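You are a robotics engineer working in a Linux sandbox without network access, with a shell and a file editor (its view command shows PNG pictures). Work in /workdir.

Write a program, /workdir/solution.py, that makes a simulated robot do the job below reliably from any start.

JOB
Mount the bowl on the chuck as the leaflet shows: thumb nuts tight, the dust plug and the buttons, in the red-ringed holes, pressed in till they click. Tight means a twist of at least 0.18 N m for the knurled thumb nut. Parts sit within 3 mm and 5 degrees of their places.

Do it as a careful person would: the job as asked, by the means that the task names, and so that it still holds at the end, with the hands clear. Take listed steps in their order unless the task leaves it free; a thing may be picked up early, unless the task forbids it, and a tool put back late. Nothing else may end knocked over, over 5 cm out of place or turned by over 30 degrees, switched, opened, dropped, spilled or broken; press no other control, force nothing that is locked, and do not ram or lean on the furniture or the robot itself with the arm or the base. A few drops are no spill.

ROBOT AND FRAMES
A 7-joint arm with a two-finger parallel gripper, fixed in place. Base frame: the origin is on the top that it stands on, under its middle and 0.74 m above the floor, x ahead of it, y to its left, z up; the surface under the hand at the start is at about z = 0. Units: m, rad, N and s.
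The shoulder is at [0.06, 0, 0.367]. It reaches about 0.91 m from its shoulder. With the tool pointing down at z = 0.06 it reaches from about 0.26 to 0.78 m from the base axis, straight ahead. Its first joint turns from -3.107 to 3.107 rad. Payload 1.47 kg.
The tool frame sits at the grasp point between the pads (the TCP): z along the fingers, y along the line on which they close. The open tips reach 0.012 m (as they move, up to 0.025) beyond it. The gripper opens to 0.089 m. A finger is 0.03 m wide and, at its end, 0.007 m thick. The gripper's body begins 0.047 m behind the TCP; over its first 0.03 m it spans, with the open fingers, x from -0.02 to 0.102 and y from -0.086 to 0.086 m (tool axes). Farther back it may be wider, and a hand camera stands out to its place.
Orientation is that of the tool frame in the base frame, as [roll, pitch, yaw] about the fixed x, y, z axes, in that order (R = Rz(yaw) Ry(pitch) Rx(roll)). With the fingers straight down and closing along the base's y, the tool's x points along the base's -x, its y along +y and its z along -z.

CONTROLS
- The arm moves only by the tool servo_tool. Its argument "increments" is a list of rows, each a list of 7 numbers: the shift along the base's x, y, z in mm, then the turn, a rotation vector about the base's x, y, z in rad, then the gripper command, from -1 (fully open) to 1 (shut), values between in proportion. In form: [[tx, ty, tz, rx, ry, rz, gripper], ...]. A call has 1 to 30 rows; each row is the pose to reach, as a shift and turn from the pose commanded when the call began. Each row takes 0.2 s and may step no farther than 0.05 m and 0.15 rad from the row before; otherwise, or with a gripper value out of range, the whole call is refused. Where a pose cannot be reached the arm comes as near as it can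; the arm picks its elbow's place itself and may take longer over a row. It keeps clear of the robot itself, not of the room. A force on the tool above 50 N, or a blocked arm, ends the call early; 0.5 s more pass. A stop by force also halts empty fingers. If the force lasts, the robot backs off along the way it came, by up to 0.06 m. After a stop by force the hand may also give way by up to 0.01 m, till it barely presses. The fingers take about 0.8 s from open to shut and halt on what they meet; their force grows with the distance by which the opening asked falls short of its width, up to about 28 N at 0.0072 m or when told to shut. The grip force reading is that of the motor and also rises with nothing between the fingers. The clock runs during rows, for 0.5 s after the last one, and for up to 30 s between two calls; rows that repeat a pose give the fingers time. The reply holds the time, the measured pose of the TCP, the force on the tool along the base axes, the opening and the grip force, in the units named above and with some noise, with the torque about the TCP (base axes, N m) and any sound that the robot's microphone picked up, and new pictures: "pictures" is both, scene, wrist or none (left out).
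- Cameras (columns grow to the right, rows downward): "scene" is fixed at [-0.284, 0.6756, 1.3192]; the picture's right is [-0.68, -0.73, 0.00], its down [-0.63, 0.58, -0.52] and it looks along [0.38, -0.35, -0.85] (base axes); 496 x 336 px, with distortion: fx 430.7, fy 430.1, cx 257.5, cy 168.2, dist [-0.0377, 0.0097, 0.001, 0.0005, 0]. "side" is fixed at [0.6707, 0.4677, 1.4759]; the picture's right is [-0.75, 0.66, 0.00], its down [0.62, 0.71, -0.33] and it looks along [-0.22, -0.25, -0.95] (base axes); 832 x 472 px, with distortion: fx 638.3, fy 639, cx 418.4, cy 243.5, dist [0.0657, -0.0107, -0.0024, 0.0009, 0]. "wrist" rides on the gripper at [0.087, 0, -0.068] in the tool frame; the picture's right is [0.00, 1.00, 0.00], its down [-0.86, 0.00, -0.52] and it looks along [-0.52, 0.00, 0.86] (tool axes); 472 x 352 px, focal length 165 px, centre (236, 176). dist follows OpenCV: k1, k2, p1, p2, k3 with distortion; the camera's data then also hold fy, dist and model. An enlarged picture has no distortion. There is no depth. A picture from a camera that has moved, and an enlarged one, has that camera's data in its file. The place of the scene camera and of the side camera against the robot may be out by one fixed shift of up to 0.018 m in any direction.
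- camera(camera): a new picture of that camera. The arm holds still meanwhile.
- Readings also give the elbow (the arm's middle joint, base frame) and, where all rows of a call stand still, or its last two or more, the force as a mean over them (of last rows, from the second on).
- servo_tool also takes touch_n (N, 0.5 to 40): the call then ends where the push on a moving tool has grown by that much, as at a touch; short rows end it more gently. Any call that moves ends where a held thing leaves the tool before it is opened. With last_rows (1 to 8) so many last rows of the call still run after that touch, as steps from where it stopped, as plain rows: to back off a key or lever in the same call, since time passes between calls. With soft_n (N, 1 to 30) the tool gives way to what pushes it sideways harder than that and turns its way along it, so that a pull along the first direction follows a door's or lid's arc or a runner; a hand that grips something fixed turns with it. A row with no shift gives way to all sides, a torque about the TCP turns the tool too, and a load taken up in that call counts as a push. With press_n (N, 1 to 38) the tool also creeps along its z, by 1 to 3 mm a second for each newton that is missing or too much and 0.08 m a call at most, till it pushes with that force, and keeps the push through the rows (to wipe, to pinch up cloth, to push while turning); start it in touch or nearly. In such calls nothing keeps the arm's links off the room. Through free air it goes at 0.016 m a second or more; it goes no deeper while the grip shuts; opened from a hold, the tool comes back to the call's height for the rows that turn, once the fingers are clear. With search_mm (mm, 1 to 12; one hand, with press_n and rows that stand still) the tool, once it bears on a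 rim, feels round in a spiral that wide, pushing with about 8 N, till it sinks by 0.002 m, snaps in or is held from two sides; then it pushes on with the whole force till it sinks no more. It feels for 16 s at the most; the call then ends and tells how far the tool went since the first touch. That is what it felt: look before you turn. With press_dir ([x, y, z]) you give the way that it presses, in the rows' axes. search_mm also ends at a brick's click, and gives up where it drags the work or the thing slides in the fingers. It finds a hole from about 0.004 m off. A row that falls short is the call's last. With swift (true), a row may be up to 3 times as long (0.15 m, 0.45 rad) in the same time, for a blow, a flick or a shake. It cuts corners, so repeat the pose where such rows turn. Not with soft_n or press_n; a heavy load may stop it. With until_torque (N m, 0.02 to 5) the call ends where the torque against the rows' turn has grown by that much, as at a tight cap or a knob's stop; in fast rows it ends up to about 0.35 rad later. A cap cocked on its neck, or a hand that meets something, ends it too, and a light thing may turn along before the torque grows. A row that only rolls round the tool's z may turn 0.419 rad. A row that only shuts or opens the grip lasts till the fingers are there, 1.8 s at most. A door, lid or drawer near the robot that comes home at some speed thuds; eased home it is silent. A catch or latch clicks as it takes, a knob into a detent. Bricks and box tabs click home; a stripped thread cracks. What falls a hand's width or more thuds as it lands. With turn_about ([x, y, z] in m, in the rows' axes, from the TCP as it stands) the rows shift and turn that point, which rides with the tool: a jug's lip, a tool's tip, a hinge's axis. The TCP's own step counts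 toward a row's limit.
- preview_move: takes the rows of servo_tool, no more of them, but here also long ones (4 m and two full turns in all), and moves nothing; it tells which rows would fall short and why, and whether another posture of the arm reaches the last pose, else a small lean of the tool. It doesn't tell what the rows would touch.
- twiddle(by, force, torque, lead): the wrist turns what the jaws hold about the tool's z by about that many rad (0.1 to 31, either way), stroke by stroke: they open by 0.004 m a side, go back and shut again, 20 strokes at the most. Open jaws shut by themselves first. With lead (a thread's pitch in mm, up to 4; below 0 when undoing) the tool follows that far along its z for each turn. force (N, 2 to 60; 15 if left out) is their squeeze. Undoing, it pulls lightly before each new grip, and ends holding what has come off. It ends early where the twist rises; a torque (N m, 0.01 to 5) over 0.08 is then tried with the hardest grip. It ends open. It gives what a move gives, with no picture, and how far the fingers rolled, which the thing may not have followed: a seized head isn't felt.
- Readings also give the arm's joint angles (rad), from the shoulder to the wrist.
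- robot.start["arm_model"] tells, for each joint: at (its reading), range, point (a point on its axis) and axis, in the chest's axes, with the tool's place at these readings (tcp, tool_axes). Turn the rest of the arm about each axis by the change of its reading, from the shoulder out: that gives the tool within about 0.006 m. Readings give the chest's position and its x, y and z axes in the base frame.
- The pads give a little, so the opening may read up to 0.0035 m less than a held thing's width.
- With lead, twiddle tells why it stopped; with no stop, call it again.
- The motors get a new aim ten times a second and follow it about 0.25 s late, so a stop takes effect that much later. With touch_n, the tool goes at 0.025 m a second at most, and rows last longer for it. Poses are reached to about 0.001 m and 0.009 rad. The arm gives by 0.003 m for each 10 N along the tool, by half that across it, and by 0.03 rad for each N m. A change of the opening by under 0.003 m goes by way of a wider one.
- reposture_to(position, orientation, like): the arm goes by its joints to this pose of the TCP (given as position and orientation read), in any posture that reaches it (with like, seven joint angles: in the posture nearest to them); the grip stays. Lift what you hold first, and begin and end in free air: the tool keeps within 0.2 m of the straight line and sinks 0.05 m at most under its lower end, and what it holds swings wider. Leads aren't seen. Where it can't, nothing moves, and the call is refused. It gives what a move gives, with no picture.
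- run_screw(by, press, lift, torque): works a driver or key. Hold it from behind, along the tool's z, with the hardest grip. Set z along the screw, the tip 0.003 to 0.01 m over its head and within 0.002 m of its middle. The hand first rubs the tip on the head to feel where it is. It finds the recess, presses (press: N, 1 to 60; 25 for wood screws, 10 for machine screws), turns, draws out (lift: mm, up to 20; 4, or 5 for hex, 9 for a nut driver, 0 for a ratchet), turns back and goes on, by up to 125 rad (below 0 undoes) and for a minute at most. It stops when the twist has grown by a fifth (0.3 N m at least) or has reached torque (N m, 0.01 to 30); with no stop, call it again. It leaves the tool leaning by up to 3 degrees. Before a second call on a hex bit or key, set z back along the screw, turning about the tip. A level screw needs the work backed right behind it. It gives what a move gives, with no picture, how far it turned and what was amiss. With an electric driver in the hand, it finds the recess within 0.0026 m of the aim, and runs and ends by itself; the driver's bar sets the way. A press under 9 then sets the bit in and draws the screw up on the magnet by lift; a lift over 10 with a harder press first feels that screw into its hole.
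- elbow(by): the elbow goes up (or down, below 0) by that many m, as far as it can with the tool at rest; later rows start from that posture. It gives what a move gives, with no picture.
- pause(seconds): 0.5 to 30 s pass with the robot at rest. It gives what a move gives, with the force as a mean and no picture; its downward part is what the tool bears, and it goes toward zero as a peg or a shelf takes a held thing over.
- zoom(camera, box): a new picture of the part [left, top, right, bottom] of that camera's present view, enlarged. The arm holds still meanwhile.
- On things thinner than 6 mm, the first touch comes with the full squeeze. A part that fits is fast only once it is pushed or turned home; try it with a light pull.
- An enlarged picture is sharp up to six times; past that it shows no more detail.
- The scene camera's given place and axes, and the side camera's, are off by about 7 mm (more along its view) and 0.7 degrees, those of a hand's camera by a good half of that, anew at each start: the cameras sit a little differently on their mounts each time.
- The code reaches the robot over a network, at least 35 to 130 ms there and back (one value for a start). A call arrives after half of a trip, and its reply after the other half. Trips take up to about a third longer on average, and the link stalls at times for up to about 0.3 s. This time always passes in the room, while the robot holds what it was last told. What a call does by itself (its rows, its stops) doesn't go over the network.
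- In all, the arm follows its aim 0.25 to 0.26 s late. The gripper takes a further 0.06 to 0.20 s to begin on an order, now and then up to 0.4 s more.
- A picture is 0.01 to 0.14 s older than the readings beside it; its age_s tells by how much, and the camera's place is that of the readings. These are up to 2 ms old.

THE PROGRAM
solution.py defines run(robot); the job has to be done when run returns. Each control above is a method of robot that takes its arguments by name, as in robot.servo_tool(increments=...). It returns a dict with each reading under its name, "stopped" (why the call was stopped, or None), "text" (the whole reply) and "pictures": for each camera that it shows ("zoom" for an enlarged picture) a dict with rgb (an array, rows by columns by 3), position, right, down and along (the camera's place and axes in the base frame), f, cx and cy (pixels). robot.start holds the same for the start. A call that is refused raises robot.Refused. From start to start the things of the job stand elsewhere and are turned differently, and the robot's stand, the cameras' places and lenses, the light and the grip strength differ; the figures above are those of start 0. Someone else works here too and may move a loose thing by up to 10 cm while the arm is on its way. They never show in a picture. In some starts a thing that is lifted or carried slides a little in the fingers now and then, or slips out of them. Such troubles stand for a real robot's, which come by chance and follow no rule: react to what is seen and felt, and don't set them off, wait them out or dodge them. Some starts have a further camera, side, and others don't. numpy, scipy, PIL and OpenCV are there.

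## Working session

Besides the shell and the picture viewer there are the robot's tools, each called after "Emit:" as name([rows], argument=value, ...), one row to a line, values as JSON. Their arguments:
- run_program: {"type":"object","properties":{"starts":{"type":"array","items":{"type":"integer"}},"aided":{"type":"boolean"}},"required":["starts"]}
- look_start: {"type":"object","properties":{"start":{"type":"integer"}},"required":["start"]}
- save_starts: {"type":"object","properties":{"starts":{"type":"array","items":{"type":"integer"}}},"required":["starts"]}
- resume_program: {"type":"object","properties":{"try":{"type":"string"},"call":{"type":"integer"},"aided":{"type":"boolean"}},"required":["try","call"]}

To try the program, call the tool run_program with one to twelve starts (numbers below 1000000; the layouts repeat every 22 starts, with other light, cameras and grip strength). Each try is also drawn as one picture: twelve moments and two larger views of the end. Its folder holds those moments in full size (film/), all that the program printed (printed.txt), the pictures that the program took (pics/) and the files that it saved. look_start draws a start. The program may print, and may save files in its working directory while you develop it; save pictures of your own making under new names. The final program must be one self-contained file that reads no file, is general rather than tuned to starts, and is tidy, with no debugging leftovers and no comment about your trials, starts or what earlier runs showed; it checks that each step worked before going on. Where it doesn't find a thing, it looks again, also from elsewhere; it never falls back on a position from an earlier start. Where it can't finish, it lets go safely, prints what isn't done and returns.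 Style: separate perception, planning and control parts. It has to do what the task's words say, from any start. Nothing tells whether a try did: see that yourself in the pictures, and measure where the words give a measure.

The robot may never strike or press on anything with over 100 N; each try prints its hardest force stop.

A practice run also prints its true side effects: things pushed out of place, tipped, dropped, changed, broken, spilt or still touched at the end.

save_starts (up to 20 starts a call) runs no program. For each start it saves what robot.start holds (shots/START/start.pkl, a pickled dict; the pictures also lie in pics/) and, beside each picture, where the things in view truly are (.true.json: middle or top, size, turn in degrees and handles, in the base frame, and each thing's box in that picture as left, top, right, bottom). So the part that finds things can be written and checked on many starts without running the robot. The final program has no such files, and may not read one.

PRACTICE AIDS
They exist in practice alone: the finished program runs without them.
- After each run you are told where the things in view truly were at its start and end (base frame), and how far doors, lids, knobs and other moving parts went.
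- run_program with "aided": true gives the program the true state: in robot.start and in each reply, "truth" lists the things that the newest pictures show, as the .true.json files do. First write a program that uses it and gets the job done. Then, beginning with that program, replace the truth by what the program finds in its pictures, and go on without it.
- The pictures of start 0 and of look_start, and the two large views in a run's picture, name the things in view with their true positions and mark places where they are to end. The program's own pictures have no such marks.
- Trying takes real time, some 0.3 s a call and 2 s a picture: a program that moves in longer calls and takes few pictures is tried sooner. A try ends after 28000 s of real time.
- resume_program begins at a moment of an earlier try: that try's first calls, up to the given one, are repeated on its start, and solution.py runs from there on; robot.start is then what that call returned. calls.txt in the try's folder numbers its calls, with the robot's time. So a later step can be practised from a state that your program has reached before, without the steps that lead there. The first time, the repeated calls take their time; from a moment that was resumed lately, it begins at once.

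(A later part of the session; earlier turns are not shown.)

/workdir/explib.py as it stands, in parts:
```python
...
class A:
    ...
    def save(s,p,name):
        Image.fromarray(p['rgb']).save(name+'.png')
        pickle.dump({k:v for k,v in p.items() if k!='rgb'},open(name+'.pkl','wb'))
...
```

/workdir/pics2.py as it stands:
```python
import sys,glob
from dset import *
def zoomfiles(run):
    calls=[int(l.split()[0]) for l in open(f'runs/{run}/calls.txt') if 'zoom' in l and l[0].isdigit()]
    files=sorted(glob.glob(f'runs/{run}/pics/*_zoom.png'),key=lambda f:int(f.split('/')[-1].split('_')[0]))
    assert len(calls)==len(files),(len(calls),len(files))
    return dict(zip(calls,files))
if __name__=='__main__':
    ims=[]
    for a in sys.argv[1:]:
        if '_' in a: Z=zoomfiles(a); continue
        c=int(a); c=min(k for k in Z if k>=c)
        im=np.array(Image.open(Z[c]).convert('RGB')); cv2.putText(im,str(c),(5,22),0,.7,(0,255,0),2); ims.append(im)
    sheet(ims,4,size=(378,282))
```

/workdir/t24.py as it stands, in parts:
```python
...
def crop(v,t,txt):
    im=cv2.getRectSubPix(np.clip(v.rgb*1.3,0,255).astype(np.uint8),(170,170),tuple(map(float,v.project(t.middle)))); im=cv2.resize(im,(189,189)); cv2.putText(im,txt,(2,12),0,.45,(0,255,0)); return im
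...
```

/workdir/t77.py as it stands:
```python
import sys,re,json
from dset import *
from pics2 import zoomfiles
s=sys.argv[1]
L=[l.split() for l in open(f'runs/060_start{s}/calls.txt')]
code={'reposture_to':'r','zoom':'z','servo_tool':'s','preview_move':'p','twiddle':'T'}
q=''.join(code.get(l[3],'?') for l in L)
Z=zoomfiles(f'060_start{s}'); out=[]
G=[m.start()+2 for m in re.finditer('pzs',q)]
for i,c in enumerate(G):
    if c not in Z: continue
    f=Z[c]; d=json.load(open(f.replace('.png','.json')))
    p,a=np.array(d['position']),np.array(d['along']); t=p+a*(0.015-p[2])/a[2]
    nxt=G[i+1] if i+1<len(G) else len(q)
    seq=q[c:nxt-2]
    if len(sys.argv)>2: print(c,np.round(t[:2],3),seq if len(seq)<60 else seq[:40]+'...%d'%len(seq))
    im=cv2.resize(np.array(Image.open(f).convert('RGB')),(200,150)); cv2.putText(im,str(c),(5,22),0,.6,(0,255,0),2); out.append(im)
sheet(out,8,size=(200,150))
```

Emit:
run_program(starts=[165,166,156,157,158,159,160,161,162,163,164,167])

```text
start 165: the program ran to its end; ended at 2003 s after 803 calls; force stops 0; side effects: bj jaw3 is still touched; picture: runs/064_start165/film.png
truly, at the start (base frame, m): bowl jaw middle [0.006, 0.318, 0.005], turned 66.0 degrees; bowl jaw middle [-0.126, 0.41, 0.005], turned -135.0 degrees; bowl jaw middle [0.16, 0.414, 0.005], turned 146.0 degrees; bowl jaw middle [0.007, 0.573, 0.005], turned -44.0 degrees; upturned cherry bowl middle [0.649, 0.125, 0.035], turned -176.0 degrees; red dust plug middle [0.39, 0.262, 0.02], turned -75.0 degrees; knurled thumb nut middle [0.411, 0.184, 0.009], turned 51.0 degrees; rubber button middle [0.58, -0.243, 0.015], turned -146.0 degrees; rubber button middle [0.495, 0.176, 0.015], turned 113.0 degrees; knurled thumb nut middle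 [0.481, 0.291, 0.009], turned -15.0 degrees; rubber button middle [0.376, -0.202, 0.015], turned -136.0 degrees; rubber button middle [0.545, -0.175, 0.015], turned 51.0 degrees; knurled thumb nut middle [0.511, -0.002, 0.009], turned -94.0 degrees; rubber button middle [0.15, -0.052, 0.015], turned -52.0 degrees; rubber button middle [0.521, -0.268, 0.015], turned -101.0 degrees; knurled thumb nut middle [0.618, -0.079, 0.009], turned -177.0 degrees
truly, at the end (base frame, m): bowl jaw middle [0.303, 0.261, 0.093], turned -46.0 degrees; bowl jaw middle [0.205, 0.261, 0.093], turned 45.0 degrees; bowl jaw middle [0.303, 0.164, 0.093], turned -135.0 degrees; bowl jaw middle [0.205, 0.164, 0.093], turned 133.0 degrees; upturned cherry bowl middle [0.255, 0.213, 0.133], turned 155.0 degrees; red dust plug middle [0.254, 0.212, 0.088], turned -60.0 degrees; knurled thumb nut middle [0.222, 0.18, 0.107], turned -133.0 degrees; rubber button middle [0.219, 0.131, 0.104], turned 124.0 degrees; rubber button middle [0.288, 0.13, 0.104], turned 38.0 degrees; knurled thumb nut middle [0.287, 0.18, 0.107], turned -97.0 degrees; rubber button middle [0.289, 0.295, 0.104], turned -66.0 degrees; rubber button middle [0.22, 0.294, 0.104], turned 141.0 degrees; knurled thumb nut middle [0.287, 0.245, 0.107], turned -130.0 degrees; rubber button middle [0.337, 0.246, 0.104], turned -14.0 degrees; rubber button middle [0.172, 0.18, 0.104], turned -87.0 degrees; knurled thumb nut middle [0.222, 0.245, 0.107], turned -26.0 degrees
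All parts are mounted.

start 166: the program ran to its end; ended at 1877 s after 793 calls; force stops 0; side effects: bj jaw1 is still touched; picture: runs/064_start166/film.png
truly, at the start (base frame, m): bowl jaw middle [0.078, 0.278, 0.005], turned 45.0 degrees; bowl jaw middle [-0.148, 0.248, 0.005], turned -127.0 degrees; bowl jaw middle [0.202, 0.458, 0.005], turned 54.0 degrees; bowl jaw middle [0.078, 0.606, 0.005], turned -34.0 degrees; upturned cherry bowl middle [0.658, -0.027, 0.035], turned -108.0 degrees; red dust plug middle [0.363, -0.189, 0.02], turned -12.0 degrees; knurled thumb nut middle [0.209, 0.083, 0.009], turned 71.0 degrees; rubber button middle [0.156, 0.016, 0.015], turned 129.0 degrees; rubber button middle [0.586, -0.211, 0.015], turned -23.0 degrees; knurled thumb nut middle [0.482, 0.157, 0.009], turned -100.0 degrees; rubber button middle [0.423, 0.032, 0.015], turned 60.0 degrees; rubber button middle [0.312, 0.053, 0.009], turned 49.0 degrees; knurled thumb nut middle [0.372, 0.081, 0.009], turned -3.0 degrees; rubber button middle [0.47, 0.315, 0.015], turned -127.0 degrees; rubber button middle [0.507, -0.226, 0.015], turned -105.0 degrees; knurled thumb nut middle [0.52, 0.075, 0.009], turned 106.0 degrees
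truly, at the end (base frame, m): bowl jaw middle [0.303, 0.164, 0.093], turned -135.0 degrees; bowl jaw middle [0.205, 0.164, 0.093], turned 133.0 degrees; bowl jaw middle [0.302, 0.261, 0.093], turned -44.0 degrees; bowl jaw middle [0.205, 0.26, 0.093], turned 46.0 degrees; upturned cherry bowl middle [0.255, 0.212, 0.133], turned -123.0 degrees; red dust plug middle [0.254, 0.212, 0.088], turned 93.0 degrees; knurled thumb nut middle [0.222, 0.18, 0.107], turned 81.0 degrees; rubber button middle [0.219, 0.294, 0.104], turned 98.0 degrees; rubber button middle [0.219, 0.131, 0.104], turned -39.0 degrees; knurled thumb nut middle [0.287, 0.245, 0.107], turned 180.0 degrees; rubber button middle [0.336, 0.247, 0.104], turned 90.0 degrees; rubber button middle [0.172, 0.18, 0.104], turned 128.0 degrees; knurled thumb nut middle [0.287, 0.18, 0.107], turned 5.0 degrees; rubber button middle [0.337, 0.178, 0.104], turned -126.0 degrees; rubber button middle [0.172, 0.245, 0.104], turned 30.0 degrees; rubber button middle [0.289, 0.13, 0.104], turned 178.0 degrees
All parts are mounted.

start 156: the program ran to its end; ended at 2313 s after 774 calls; force stops 0; side effects: none; picture: runs/064_start156/film.png
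truly, at the start (base frame, m): bowl jaw middle [0.227, 0.09, 0.005], turned -21.0 degrees; bowl jaw middle [0.212, 0.271, 0.005], turned -150.0 degrees; bowl jaw middle [0.389, 0.083, 0.005], turned -92.0 degrees; bowl jaw middle [0.401, 0.313, 0.005], turned -177.0 degrees; upturned cherry bowl middle [0.388, -0.52, 0.035], turned -85.0 degrees; red dust plug middle [0.385, -0.272, 0.02], turned 43.0 degrees; knurled thumb nut middle [0.42, -0.085, 0.009], turned 160.0 degrees; rubber button middle [0.258, -0.465, 0.015], turned -7.0 degrees; rubber button middle [0.188, -0.327, 0.015], turned 140.0 degrees; knurled thumb nut middle [0.457, -0.374, 0.009], turned -151.0 degrees; rubber button middle [0.375, -0.337, 0.015], turned -109.0 degrees; rubber button middle [0.215, -0.659, 0.015], turned -75.0 degrees; knurled thumb nut middle [0.521, -0.356, 0.009], turned 76.0 degrees; rubber button middle [0.374, -0.404, 0.015], turned -78.0 degrees; rubber button middle [0.026, -0.457, 0.015], turned 10.0 degrees; knurled thumb nut middle [0.583, -0.424, 0.009], turned 139.0 degrees
truly, at the end (base frame, m): bowl jaw middle [0.349, -0.181, 0.093], turned -91.0 degrees; bowl jaw middle [0.211, -0.181, 0.093], turned 91.0 degrees; bowl jaw middle [0.28, -0.111, 0.093], turned 0.0 degrees; bowl jaw middle [0.28, -0.249, 0.093], turned -179.0 degrees; upturned cherry bowl middle [0.28, -0.18, 0.133], turned -40.0 degrees; red dust plug middle [0.28, -0.18, 0.088], turned 43.0 degrees; knurled thumb nut middle [0.326, -0.18, 0.107], turned 98.0 degrees; rubber button middle [0.246, -0.098, 0.104], turned 143.0 degrees; rubber button middle [0.315, -0.262, 0.104], turned -135.0 degrees; knurled thumb nut middle [0.28, -0.134, 0.107], turned -112.0 degrees; rubber button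 middle [0.361, -0.215, 0.104], turned -109.0 degrees; rubber button middle [0.247, -0.263, 0.104], turned -45.0 degrees; knurled thumb nut middle [0.234, -0.18, 0.107], turned 178.0 degrees; rubber button middle [0.314, -0.098, 0.104], turned -63.0 degrees; rubber button middle [0.197, -0.147, 0.104], turned 55.0 degrees; knurled thumb nut middle [0.28, -0.226, 0.107], turned 178.0 degrees
All parts are mounted.

start 157: the program ran to its end; ended at 1567 s after 619 calls; force stops 0; side effects: none; picture: runs/064_start157/film.png
truly, at the start (base frame, m): bowl jaw middle [0.124, 0.265, 0.005], turned -33.0 degrees; bowl jaw middle [0.157, 0.489, 0.005], turned -171.0 degrees; bowl jaw middle [0.395, 0.338, 0.005], turned 30.0 degrees; bowl jaw middle [0.462, 0.566, 0.005], turned 128.0 degrees; upturned cherry bowl middle [0.535, -0.318, 0.035], turned -5.0 degrees; red dust plug middle [0.402, -0.126, 0.02], turned 25.0 degrees; knurled thumb nut middle [0.349, -0.272, 0.009], turned 42.0 degrees; rubber button middle [0.334, -0.357, 0.015], turned -179.0 degrees; rubber button middle [0.123, -0.207, 0.015], turned 110.0 degrees; knurled thumb nut middle [0.536, -0.013, 0.009], turned -108.0 degrees; rubber button middle [0.294, -0.417, 0.015], turned 134.0 degrees; rubber button middle [0.493, -0.145, 0.015], turned 124.0 degrees; knurled thumb nut middle [0.411, -0.268, 0.009], turned -133.0 degrees; rubber button middle [0.072, -0.336, 0.015], turned 165.0 degrees; rubber button middle [0.486, 0.06, 0.015], turned 127.0 degrees; knurled thumb nut middle [0.614, -0.157, 0.009], turned 139.0 degrees
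truly, at the end (base frame, m): bowl jaw middle [0.33, 0.139, 0.093], turned 0.0 degrees; bowl jaw middle [0.261, 0.07, 0.093], turned 90.0 degrees; bowl jaw middle [0.399, 0.07, 0.093], turned -90.0 degrees; bowl jaw middle [0.33, 0.001, 0.093], turned -180.0 degrees; upturned cherry bowl middle [0.33, 0.07, 0.133], turned 10.0 degrees; red dust plug middle [0.33, 0.07, 0.088], turned 40.0 degrees; knurled thumb nut middle [0.33, 0.116, 0.107], turned 54.0 degrees; rubber button middle [0.248, 0.104, 0.104], turned -104.0 degrees; rubber button middle [0.364, 0.152, 0.104], turned -100.0 degrees; knurled thumb nut middle [0.376, 0.07, 0.107], turned 126.0 degrees; rubber button middle [0.364, -0.012, 0.104], turned -136.0 degrees; rubber button middle [0.412, 0.104, 0.104], turned 169.0 degrees; knurled thumb nut middle [0.284, 0.07, 0.107], turned 164.0 degrees; rubber button middle [0.296, -0.013, 0.104], turned -104.0 degrees; rubber button middle [0.412, 0.036, 0.104], turned 127.0 degrees; knurled thumb nut middle [0.33, 0.024, 0.107], turned 61.0 degrees
All parts are mounted.

start 158: the program ran to its end; ended at 1683 s after 722 calls; force stops 0; side effects: none; picture: runs/064_start158/film.png
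truly, at the start (base frame, m): bowl jaw middle [0.189, 0.222, 0.005], turned -91.0 degrees; bowl jaw middle [0.079, 0.43, 0.005], turned -43.0 degrees; bowl jaw middle [0.406, 0.259, 0.005], turned -137.0 degrees; bowl jaw middle [0.362, 0.437, 0.005], turned -91.0 degrees; upturned cherry bowl middle [0.42, -0.27, 0.035], turned -90.0 degrees; red dust plug middle [0.2, -0.414, 0.02], turned 121.0 degrees; knurled thumb nut middle [0.639, -0.235, 0.009], turned 152.0 degrees; rubber button middle [0.354, -0.128, 0.015], turned -177.0 degrees; rubber button middle [0.052, -0.25, 0.015], turned 88.0 degrees; knurled thumb nut middle [0.493, -0.026, 0.009], turned -97.0 degrees; rubber button middle [0.147, -0.088, 0.015], turned -26.0 degrees; rubber button middle [0.358, -0.083, 0.015], turned 32.0 degrees; knurled thumb nut middle [0.493, 0.036, 0.009], turned 50.0 degrees; rubber button middle [0.267, -0.403, 0.015], turned 90.0 degrees; rubber button middle [0.439, -0.024, 0.009], turned 40.0 degrees; knurled thumb nut middle [0.53, 0.144, 0.009], turned -64.0 degrees
truly, at the end (base frame, m): bowl jaw middle [0.399, 0.07, 0.093], turned -89.0 degrees; bowl jaw middle [0.261, 0.07, 0.093], turned 90.0 degrees; bowl jaw middle [0.331, 0.001, 0.093], turned -179.0 degrees; bowl jaw middle [0.33, 0.139, 0.093], turned 0.0 degrees; upturned cherry bowl middle [0.329, 0.07, 0.133], turned -45.0 degrees; red dust plug middle [0.33, 0.07, 0.088], turned -104.0 degrees; knurled thumb nut middle [0.284, 0.07, 0.107], turned -45.0 degrees; rubber button middle [0.412, 0.105, 0.104], turned -117.0 degrees; rubber button middle [0.296, 0.152, 0.104], turned -152.0 degrees; knurled thumb nut middle [0.376, 0.07, 0.107], turned -102.0 degrees; rubber button middle [0.248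, 0.036, 0.104], turned 112.0 degrees; rubber button middle [0.365, -0.011, 0.104], turned 107.0 degrees; knurled thumb nut middle [0.33, 0.024, 0.107], turned 93.0 degrees; rubber button middle [0.248, 0.104, 0.104], turned 180.0 degrees; rubber button middle [0.297, -0.012, 0.104], turned 126.0 degrees; knurled thumb nut middle [0.33, 0.116, 0.107], turned 81.0 degrees
All parts are mounted.

start 159: the program ran to its end; ended at 1748 s after 719 calls; force stops 0; side effects: none; picture: runs/064_start159/film.png
truly, at the start (base frame, m): bowl jaw middle [0.241, 0.138, 0.005], turned -11.0 degrees; bowl jaw middle [0.096, 0.382, 0.005], turned 169.0 degrees; bowl jaw middle [0.453, 0.144, 0.005], turned 58.0 degrees; bowl jaw middle [0.382, 0.377, 0.005], turned -66.0 degrees; upturned cherry bowl middle [0.42, -0.37, 0.035], turned -90.0 degrees; red dust plug middle [0.107, -0.404, 0.02], turned -78.0 degrees; knurled thumb nut middle [0.507, -0.137, 0.009], turned -44.0 degrees; rubber button middle [0.486, -0.206, 0.015], turned 3.0 degrees; rubber button middle [0.229, -0.529, 0.015], turned -92.0 degrees; knurled thumb nut middle [0.371, -0.489, 0.009], turned -119.0 degrees; rubber button middle [0.5, -0.078, 0.015], turned -50.0 degrees; rubber button middle [0.436, -0.191, 0.015], turned -9.0 degrees; knurled thumb nut middle [0.454, -0.145, 0.009], turned -116.0 degrees; rubber button middle [0.312, -0.306, 0.009], turned -79.0 degrees; rubber button middle [0.277, -0.162, 0.009], turned -7.0 degrees; knurled thumb nut middle [0.554, -0.192, 0.009], turned -63.0 degrees
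truly, at the end (base frame, m): bowl jaw middle [0.33, -0.099, 0.093], turned -180.0 degrees; bowl jaw middle [0.261, -0.03, 0.093], turned 90.0 degrees; bowl jaw middle [0.399, -0.031, 0.093], turned -92.0 degrees; bowl jaw middle [0.33, 0.039, 0.093], turned 0.0 degrees; upturned cherry bowl middle [0.33, -0.029, 0.133], turned -120.0 degrees; red dust plug middle [0.33, -0.03, 0.088], turned 57.0 degrees; knurled thumb nut middle [0.376, -0.03, 0.107], turned -112.0 degrees; rubber button middle [0.413, 0.003, 0.104], turned 18.0 degrees; rubber button middle [0.248, -0.064, 0.104], turned -92.0 degrees; rubber button middle [0.364, -0.112, 0.104], turned -66.0 degrees; rubber button middle [0.411, -0.065, 0.104], turned 6.0 degrees; knurled thumb nut middle [0.33, -0.076, 0.107], turned -150.0 degrees; rubber button middle [0.296, 0.052, 0.104], turned 3.0 degrees; rubber button middle [0.296, -0.112, 0.104], turned -107.0 degrees; knurled thumb nut middle [0.33, 0.016, 0.107], turned -143.0 degrees; rubber button middle [0.248, 0.004, 0.104], turned 108.0 degrees
All parts are mounted.

start 160: the program ran to its end; ended at 1934 s after 839 calls; force stops 0; side effects: none; picture: runs/064_start160/film.png
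truly, at the start (base frame, m): bowl jaw middle [0.158, 0.303, 0.005], turned 38.0 degrees; bowl jaw middle [0.185, 0.538, 0.005], turned -18.0 degrees; bowl jaw middle [0.39, 0.382, 0.005], turned 176.0 degrees; bowl jaw middle [0.381, 0.571, 0.005], turned -55.0 degrees; upturned cherry bowl middle [0.407, -0.17, 0.035], turned -88.0 degrees; red dust plug middle [0.511, 0.261, 0.02], turned -161.0 degrees; knurled thumb nut middle [0.151, 0.033, 0.009], turned -172.0 degrees; rubber button middle [0.074, -0.26, 0.015], turned 128.0 degrees; rubber button middle [0.534, -0.003, 0.015], turned -70.0 degrees; knurled thumb nut middle [0.459, 0.234, 0.009], turned 21.0 degrees; rubber button middle [0.346, -0.028, 0.015], turned -131.0 degrees; rubber button middle [0.311, -0.297, 0.015], turned 89.0 degrees; knurled thumb nut middle [0.417, 0.051, 0.009], turned -71.0 degrees; rubber button middle [0.358, -0.312, 0.015], turned 6.0 degrees; rubber button middle [0.533, -0.183, 0.015], turned -18.0 degrees; knurled thumb nut middle [0.643, 0.022, 0.009], turned -48.0 degrees
truly, at the end (base frame, m): bowl jaw middle [0.399, 0.17, 0.093], turned -90.0 degrees; bowl jaw middle [0.331, 0.239, 0.093], turned -1.0 degrees; bowl jaw middle [0.33, 0.101, 0.093], turned -180.0 degrees; bowl jaw middle [0.261, 0.17, 0.093], turned 90.0 degrees; upturned cherry bowl middle [0.33, 0.17, 0.133], turned -28.0 degrees; red dust plug middle [0.33, 0.17, 0.088], turned -164.0 degrees; rubber button middle [0.248, 0.136, 0.104], turned -111.0 degrees; rubber button middle [0.364, 0.088, 0.104], turned -55.0 degrees; knurled thumb nut middle [0.376, 0.17, 0.107], turned 99.0 degrees; rubber button middle [0.296, 0.087, 0.104], turned -177.0 degrees; rubber button middle [0.297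, 0.253, 0.104], turned 177.0 degrees; knurled thumb nut middle [0.33, 0.216, 0.107], turned 81.0 degrees; rubber button middle [0.248, 0.204, 0.104], turned 157.0 degrees; rubber button middle [0.413, 0.204, 0.104], turned 27.0 degrees; knurled thumb nut middle [0.33, 0.124, 0.107], turned 176.0 degrees; rubber button middle [0.413, 0.136, 0.104], turned 57.0 degrees
All parts are mounted.

start 161: the program ran to its end; ended at 1857 s after 815 calls; force stops 0; side effects: none; picture: runs/064_start161/film.png
truly, at the start (base frame, m): bowl jaw middle [0.178, 0.312, 0.005], turned 28.0 degrees; bowl jaw middle [0.158, 0.497, 0.005], turned 158.0 degrees; bowl jaw middle [0.365, 0.357, 0.005], turned -1.0 degrees; bowl jaw middle [0.456, 0.553, 0.005], turned -98.0 degrees; upturned cherry bowl middle [0.564, -0.326, 0.035], turned -117.0 degrees; red dust plug middle [0.216, -0.064, 0.013], turned 153.0 degrees; knurled thumb nut middle [0.451, 0.174, 0.009], turned 9.0 degrees; rubber button middle [0.065, -0.313, 0.015], turned 77.0 degrees; rubber button middle [0.396, -0.277, 0.015], turned 81.0 degrees; knurled thumb nut middle [0.465, -0.07, 0.009], turned 25.0 degrees; rubber button middle [0.435, -0.183, 0.015], turned -145.0 degrees; rubber button middle [0.213, -0.008, 0.015], turned -137.0 degrees; knurled thumb nut middle [0.387, 0.226, 0.009], turned -91.0 degrees; rubber button middle [0.137, -0.233, 0.015], turned -48.0 degrees; rubber button middle [0.36, -0.113, 0.015], turned 164.0 degrees; knurled thumb nut middle [0.548, 0.015, 0.009], turned 83.0 degrees
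truly, at the end (base frame, m): bowl jaw middle [0.331, 0.001, 0.093], turned -180.0 degrees; bowl jaw middle [0.33, 0.139, 0.093], turned 0.0 degrees; bowl jaw middle [0.399, 0.07, 0.093], turned -90.0 degrees; bowl jaw middle [0.261, 0.07, 0.093], turned 90.0 degrees; upturned cherry bowl middle [0.331, 0.07, 0.133], turned -27.0 degrees; red dust plug middle [0.33, 0.07, 0.088], turned -161.0 degrees; knurled thumb nut middle [0.284, 0.07, 0.107], turned -155.0 degrees; rubber button middle [0.248, 0.104, 0.104], turned -163.0 degrees; rubber button middle [0.412, 0.104, 0.104], turned 141.0 degrees; knurled thumb nut middle [0.376, 0.07, 0.107], turned 51.0 degrees; rubber button middle [0.365, -0.012, 0.104], turned -115.0 degrees; rubber button middle [0.248, 0.036, 0.104], turned 62.0 degrees; knurled thumb nut middle [0.33, 0.024, 0.107], turned -143.0 degrees; rubber button middle [0.364, 0.152, 0.104], turned 42.0 degrees; rubber button middle [0.297, -0.012, 0.104], turned -152.0 degrees; knurled thumb nut middle [0.33, 0.116, 0.107], turned 46.0 degrees
All parts are mounted.

start 162: the program ran to its end; ended at 2657 s after 758 calls; force stops 0; side effects: none; picture: runs/064_start162/film.png
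truly, at the start (base frame, m): bowl jaw middle [0.282, 0.154, 0.005], turned 19.0 degrees; bowl jaw middle [0.211, 0.422, 0.005], turned 143.0 degrees; bowl jaw middle [0.473, 0.136, 0.005], turned -77.0 degrees; bowl jaw middle [0.42, 0.34, 0.005], turned 102.0 degrees; upturned cherry bowl middle [0.47, -0.488, 0.035], turned -46.0 degrees; red dust plug middle [0.226, -0.549, 0.02], turned -68.0 degrees; knurled thumb nut middle [0.479, -0.138, 0.009], turned -122.0 degrees; rubber button middle [0.254, -0.234, 0.015], turned 76.0 degrees; rubber button middle [0.35, -0.221, 0.015], turned 165.0 degrees; knurled thumb nut middle [0.329, -0.47, 0.009], turned 172.0 degrees; rubber button middle [0.595, -0.225, 0.015], turned -78.0 degrees; rubber button middle [0.105, -0.192, 0.015], turned -33.0 degrees; knurled thumb nut middle [0.637, -0.28, 0.009], turned 170.0 degrees; rubber button middle [0.589, -0.333, 0.015], turned 156.0 degrees; rubber button middle [0.062, -0.447, 0.015], turned 16.0 degrees; knurled thumb nut middle [0.55, -0.085, 0.009], turned 11.0 degrees
truly, at the end (base frame, m): bowl jaw middle [0.399, -0.08, 0.093], turned -90.0 degrees; bowl jaw middle [0.331, -0.149, 0.093], turned -179.0 degrees; bowl jaw middle [0.33, -0.011, 0.093], turned 0.0 degrees; bowl jaw middle [0.261, -0.08, 0.093], turned 90.0 degrees; upturned cherry bowl middle [0.33, -0.08, 0.133], turned -31.0 degrees; red dust plug middle [0.33, -0.08, 0.088], turned -38.0 degrees; knurled thumb nut middle [0.376, -0.08, 0.107], turned -130.0 degrees; rubber button middle [0.413, -0.046, 0.104], turned -39.0 degrees; rubber button middle [0.413, -0.114, 0.104], turned -134.0 degrees; rubber button middle [0.296, 0.002, 0.104], turned 147.0 degrees; rubber button middle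 [0.364, 0.002, 0.104], turned 27.0 degrees; knurled thumb nut middle [0.284, -0.08, 0.107], turned 58.0 degrees; rubber button middle [0.247, -0.046, 0.104], turned 81.0 degrees; rubber button middle [0.365, -0.161, 0.104], turned 76.0 degrees; knurled thumb nut middle [0.33, -0.034, 0.107], turned 39.0 degrees; rubber button middle [0.248, -0.114, 0.104], turned 35.0 degrees
All parts are mounted.

start 163: the program ran to its end; ended at 1769 s after 669 calls; force stops 0; side effects: none; picture: runs/064_start163/film.png
truly, at the start (base frame, m): bowl jaw middle [0.248, 0.172, 0.005], turned 8.0 degrees; bowl jaw middle [0.182, 0.315, 0.005], turned -172.0 degrees; bowl jaw middle [0.442, 0.118, 0.005], turned 62.0 degrees; bowl jaw middle [0.438, 0.304, 0.005], turned -30.0 degrees; upturned cherry bowl middle [0.524, -0.518, 0.035], turned 75.0 degrees; red dust plug middle [0.512, -0.183, 0.02], turned 163.0 degrees; knurled thumb nut middle [0.135, -0.407, 0.009], turned -112.0 degrees; rubber button middle [0.019, -0.481, 0.015], turned 175.0 degrees; rubber button middle [0.202, -0.583, 0.015], turned 126.0 degrees; knurled thumb nut middle [0.52, -0.079, 0.009], turned 98.0 degrees; rubber button middle [0.129, -0.554, 0.015], turned 32.0 degrees; rubber button middle [0.132, -0.228, 0.015], turned 167.0 degrees; knurled thumb nut middle [0.496, -0.389, 0.009], turned 115.0 degrees; rubber button middle [0.562, -0.291, 0.015], turned -91.0 degrees; rubber button middle [0.317, -0.224, 0.009], turned 175.0 degrees; knurled thumb nut middle [0.59, -0.223, 0.009], turned -31.0 degrees
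truly, at the end (base frame, m): bowl jaw middle [0.33, -0.011, 0.093], turned 0.0 degrees; bowl jaw middle [0.33, -0.149, 0.093], turned 180.0 degrees; bowl jaw middle [0.399, -0.08, 0.093], turned -90.0 degrees; bowl jaw middle [0.261, -0.08, 0.093], turned 90.0 degrees; upturned cherry bowl middle [0.33, -0.08, 0.133], turned 75.0 degrees; red dust plug middle [0.33, -0.08, 0.088], turned 133.0 degrees; knurled thumb nut middle [0.33, -0.126, 0.107], turned -134.0 degrees; rubber button middle [0.247, -0.114, 0.104], turned -125.0 degrees; rubber button middle [0.364, -0.163, 0.104], turned 171.0 degrees; knurled thumb nut middle [0.376, -0.08, 0.107], turned 96.0 degrees; rubber button middle [0.296, -0.162, 0.104], turned 61.0 degrees; rubber button middle [0.413, -0.046, 0.104], turned -133.0 degrees; knurled thumb nut middle [0.284, -0.08, 0.107], turned 31.0 degrees; rubber button middle [0.296, 0.002, 0.104], turned -61.0 degrees; rubber button middle [0.413, -0.114, 0.104], turned 43.0 degrees; knurled thumb nut middle [0.33, -0.034, 0.107], turned -65.0 degrees
All parts are mounted.

start 164: the program ran to its end; ended at 2182 s after 926 calls; force stops 0; side effects: none; picture: runs/064_start164/film.png
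truly, at the start (base frame, m): bowl jaw middle [0.009, 0.29, 0.005], turned 91.0 degrees; bowl jaw middle [-0.239, 0.184, 0.005], turned -49.0 degrees; bowl jaw middle [0.001, 0.48, 0.005], turned 84.0 degrees; bowl jaw middle [-0.238, 0.437, 0.005], turned 54.0 degrees; upturned cherry bowl middle [0.532, 0.506, 0.035], turned 179.0 degrees; red dust plug middle [0.427, 0.059, 0.02], turned 57.0 degrees; knurled thumb nut middle [0.38, 0.409, 0.009], turned 80.0 degrees; rubber button middle [0.488, 0.087, 0.015], turned -162.0 degrees; rubber button middle [0.353, 0.452, 0.015], turned -163.0 degrees; knurled thumb nut middle [0.285, 0.53, 0.009], turned 161.0 degrees; rubber button middle [0.598, 0.155, 0.015], turned -55.0 degrees; rubber button middle [0.39, 0.308, 0.015], turned -110.0 degrees; knurled thumb nut middle [0.348, 0.611, 0.009], turned 128.0 degrees; rubber button middle [0.5, 0.352, 0.015], turned -48.0 degrees; rubber button middle [0.334, 0.527, 0.015], turned -11.0 degrees; knurled thumb nut middle [0.319, 0.467, 0.009], turned -76.0 degrees
truly, at the end (base frame, m): bowl jaw middle [0.23, 0.261, 0.093], turned 180.0 degrees; bowl jaw middle [0.161, 0.33, 0.093], turned 90.0 degrees; bowl jaw middle [0.299, 0.33, 0.093], turned -90.0 degrees; bowl jaw middle [0.23, 0.399, 0.093], turned 0.0 degrees; upturned cherry bowl middle [0.229, 0.33, 0.133], turned -166.0 degrees; red dust plug middle [0.23, 0.33, 0.088], turned 102.0 degrees; knurled thumb nut middle [0.23, 0.284, 0.107], turned 119.0 degrees; rubber button middle [0.196, 0.412, 0.104], turned -102.0 degrees; rubber button middle [0.312, 0.296, 0.104], turned -31.0 degrees; knurled thumb nut middle [0.276, 0.33, 0.107], turned 124.0 degrees; rubber button middle [0.148, 0.296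, 0.104], turned 5.0 degrees; rubber button middle [0.264, 0.248, 0.104], turned -120.0 degrees; knurled thumb nut middle [0.23, 0.376, 0.107], turned -22.0 degrees; rubber button middle [0.264, 0.413, 0.104], turned -17.0 degrees; rubber button middle [0.312, 0.364, 0.104], turned -26.0 degrees; knurled thumb nut middle [0.184, 0.33, 0.107], turned -47.0 degrees
All parts are mounted.

start 167: the program ran to its end; ended at 1807 s after 803 calls; force stops 0; side effects: none; picture: runs/064_start167/film.png
truly, at the start (base frame, m): bowl jaw middle [0.19, 0.21, 0.005], turned 2.0 degrees; bowl jaw middle [0.208, 0.517, 0.005], turned -146.0 degrees; bowl jaw middle [0.391, 0.311, 0.005], turned -2.0 degrees; bowl jaw middle [0.42, 0.526, 0.005], turned 54.0 degrees; upturned cherry bowl middle [0.507, -0.343, 0.035], turned 7.0 degrees; red dust plug middle [0.444, -0.125, 0.02], turned -139.0 degrees; knurled thumb nut middle [0.425, -0.073, 0.009], turned -44.0 degrees; rubber button middle [0.266, -0.12, 0.015], turned -87.0 degrees; rubber button middle [0.221, -0.393, 0.015], turned -132.0 degrees; knurled thumb nut middle [0.469, 0.004, 0.009], turned 97.0 degrees; rubber button middle [0.377, -0.174, 0.015], turned 168.0 degrees; rubber button middle [0.157, -0.381, 0.015], turned -5.0 degrees; knurled thumb nut middle [0.532, 0.048, 0.009], turned 105.0 degrees; rubber button middle [0.456, -0.189, 0.015], turned -84.0 degrees; rubber button middle [0.26, -0.231, 0.015], turned -116.0 degrees; knurled thumb nut middle [0.459, 0.117, 0.009], turned 61.0 degrees
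truly, at the end (base frame, m): bowl jaw middle [0.399, 0.07, 0.093], turned -90.0 degrees; bowl jaw middle [0.261, 0.07, 0.093], turned 90.0 degrees; bowl jaw middle [0.33, 0.139, 0.093], turned 1.0 degrees; bowl jaw middle [0.33, 0.001, 0.093], turned -180.0 degrees; upturned cherry bowl middle [0.329, 0.069, 0.133], turned 112.0 degrees; red dust plug middle [0.33, 0.07, 0.088], turned -79.0 degrees; knurled thumb nut middle [0.376, 0.07, 0.107], turned -38.0 degrees; rubber button middle [0.412, 0.036, 0.104], turned -42.0 degrees; rubber button middle [0.248, 0.104, 0.104], turned -27.0 degrees; knurled thumb nut middle [0.33, 0.024, 0.107], turned 102.0 degrees; rubber button middle [0.412, 0.104, 0.104], turned -147.0 degrees; rubber button middle [0.248, 0.036, 0.104], turned -142.0 degrees; knurled thumb nut middle [0.33, 0.116, 0.107], turned 100.0 degrees; rubber button middle [0.364, 0.152, 0.104], turned -39.0 degrees; rubber button middle [0.296, 0.151, 0.104], turned 4.0 degrees; knurled thumb nut middle [0.284, 0.07, 0.107], turned 122.0 degrees
All parts are mounted.
```

```bash
cd /workdir && cmp solution.py final_v9.py && cmp solution.py runs/064_start167/solution.py && echo "solution.py = the build that ran"; awk 'length>120' solution.py | wc -l; grep -nE "open\(|pickle|truth|start [0-9]|DEVX" solution.py; grep -n "print(" solution.py
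python - <<'E'
from PIL import Image, ImageDraw
S=[165,166,156,157,158,159,160,161,162,163,164,167]
W=Image.new('RGB',(4*480,3*320))
for i,s in enumerate(S):
    im=Image.open(f'runs/064_start{s}/film.png').convert('RGB').crop((680,600,1240,1000)).resize((480,320))
    ImageDraw.Draw(im).text((6,300),str(s),fill=(0,255,0)); W.paste(im,(i%4*480,i//4*320))
W.save('tmp/ends.png')
E
sed 's/060_start/064_start/g' t77.py > t84.py; for s in 165 166 156 157 158 159 160 161 162 163 164 167; do echo "== $s"; python t84.py $s v | grep -vE "sssssr+p(s|T)|ssssszr+(pzr+)?$|sssssr+szr+zz|sssssr+szr+zr" | cut -c1-90; done
```

```text
solution.py = the build that ran
0
2232:        print("All parts are mounted.")
2234:        print(f"{type(trouble).__name__}: {trouble}. Not mounted: {', '.join(job.left_to_do())}.")
== 165
194 [-0.199  0.481] ssssszrrrszrzzrzzsr
== 166
== 156
== 157
== 158
== 159
== 160
== 161
== 162
176 [ 0.329 -0.091] ssssrszrzzrzzsr
== 163
== 164
176 [-0.199  0.409] ssssszrrrrrsszrzzrzzsr
== 167
194 [0.039 0.395] ssssssrszzrzzsr
```

View /workdir/tmp/ends.png

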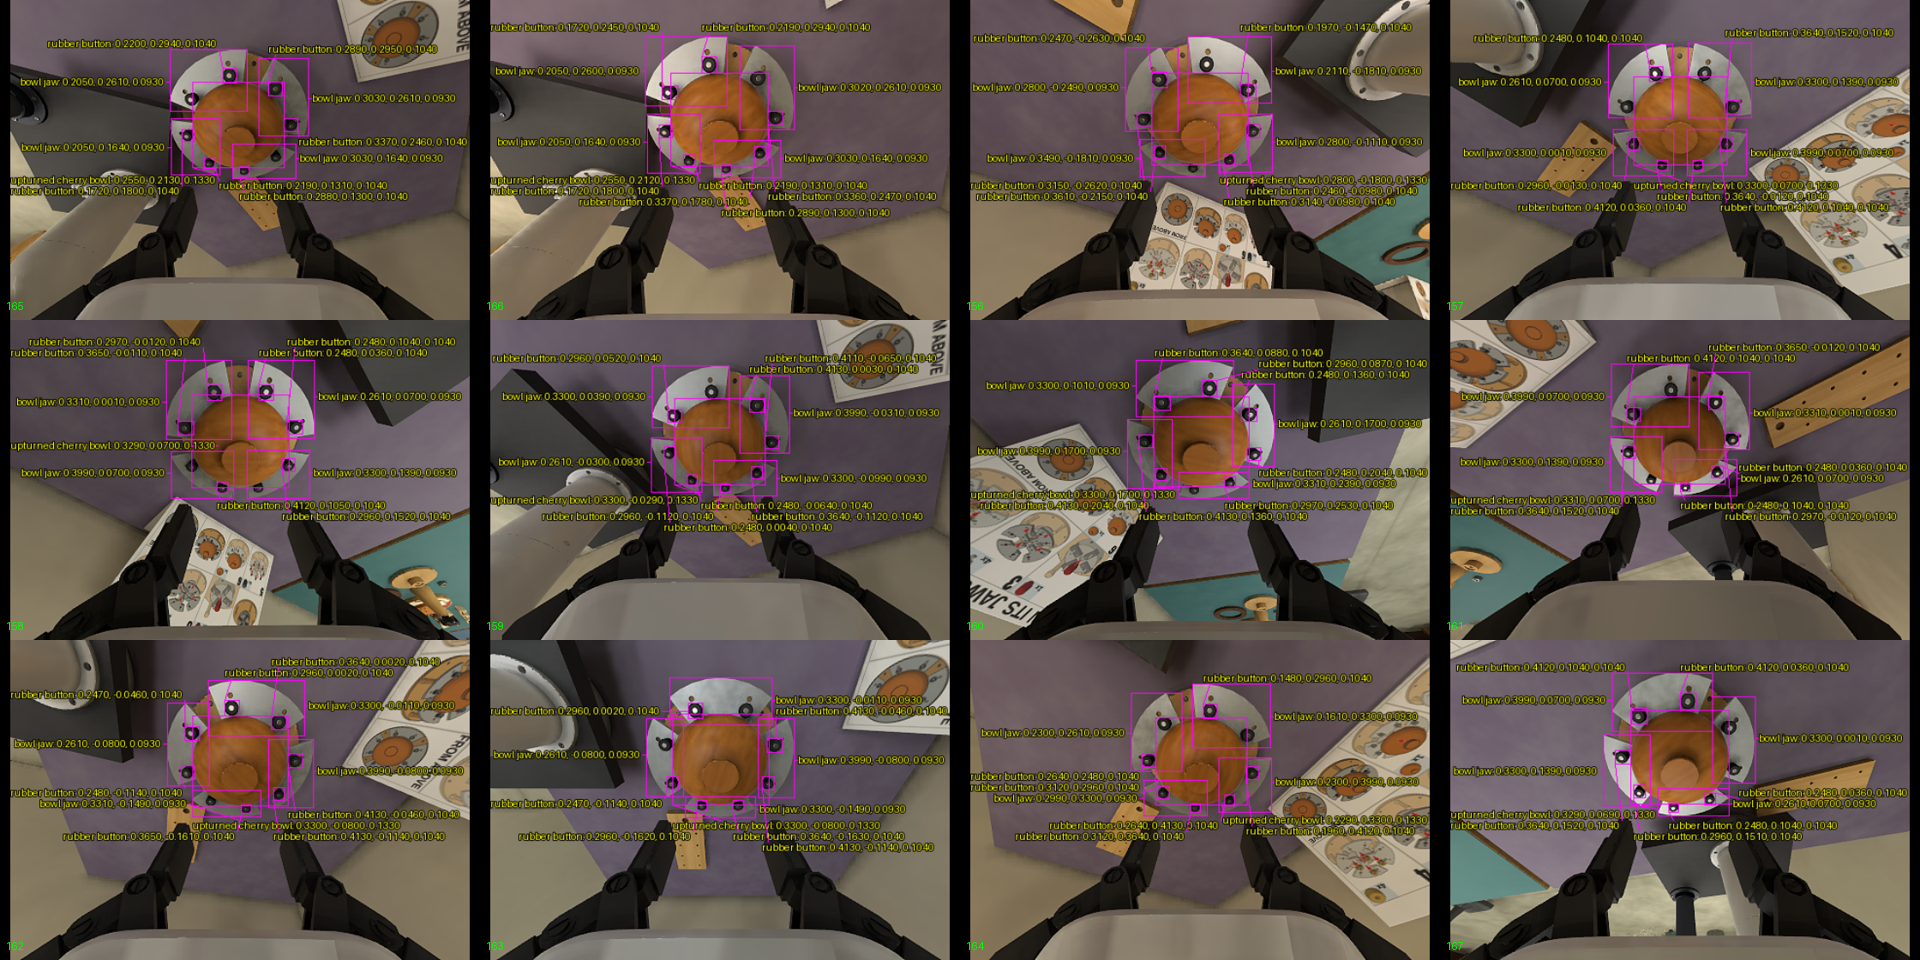

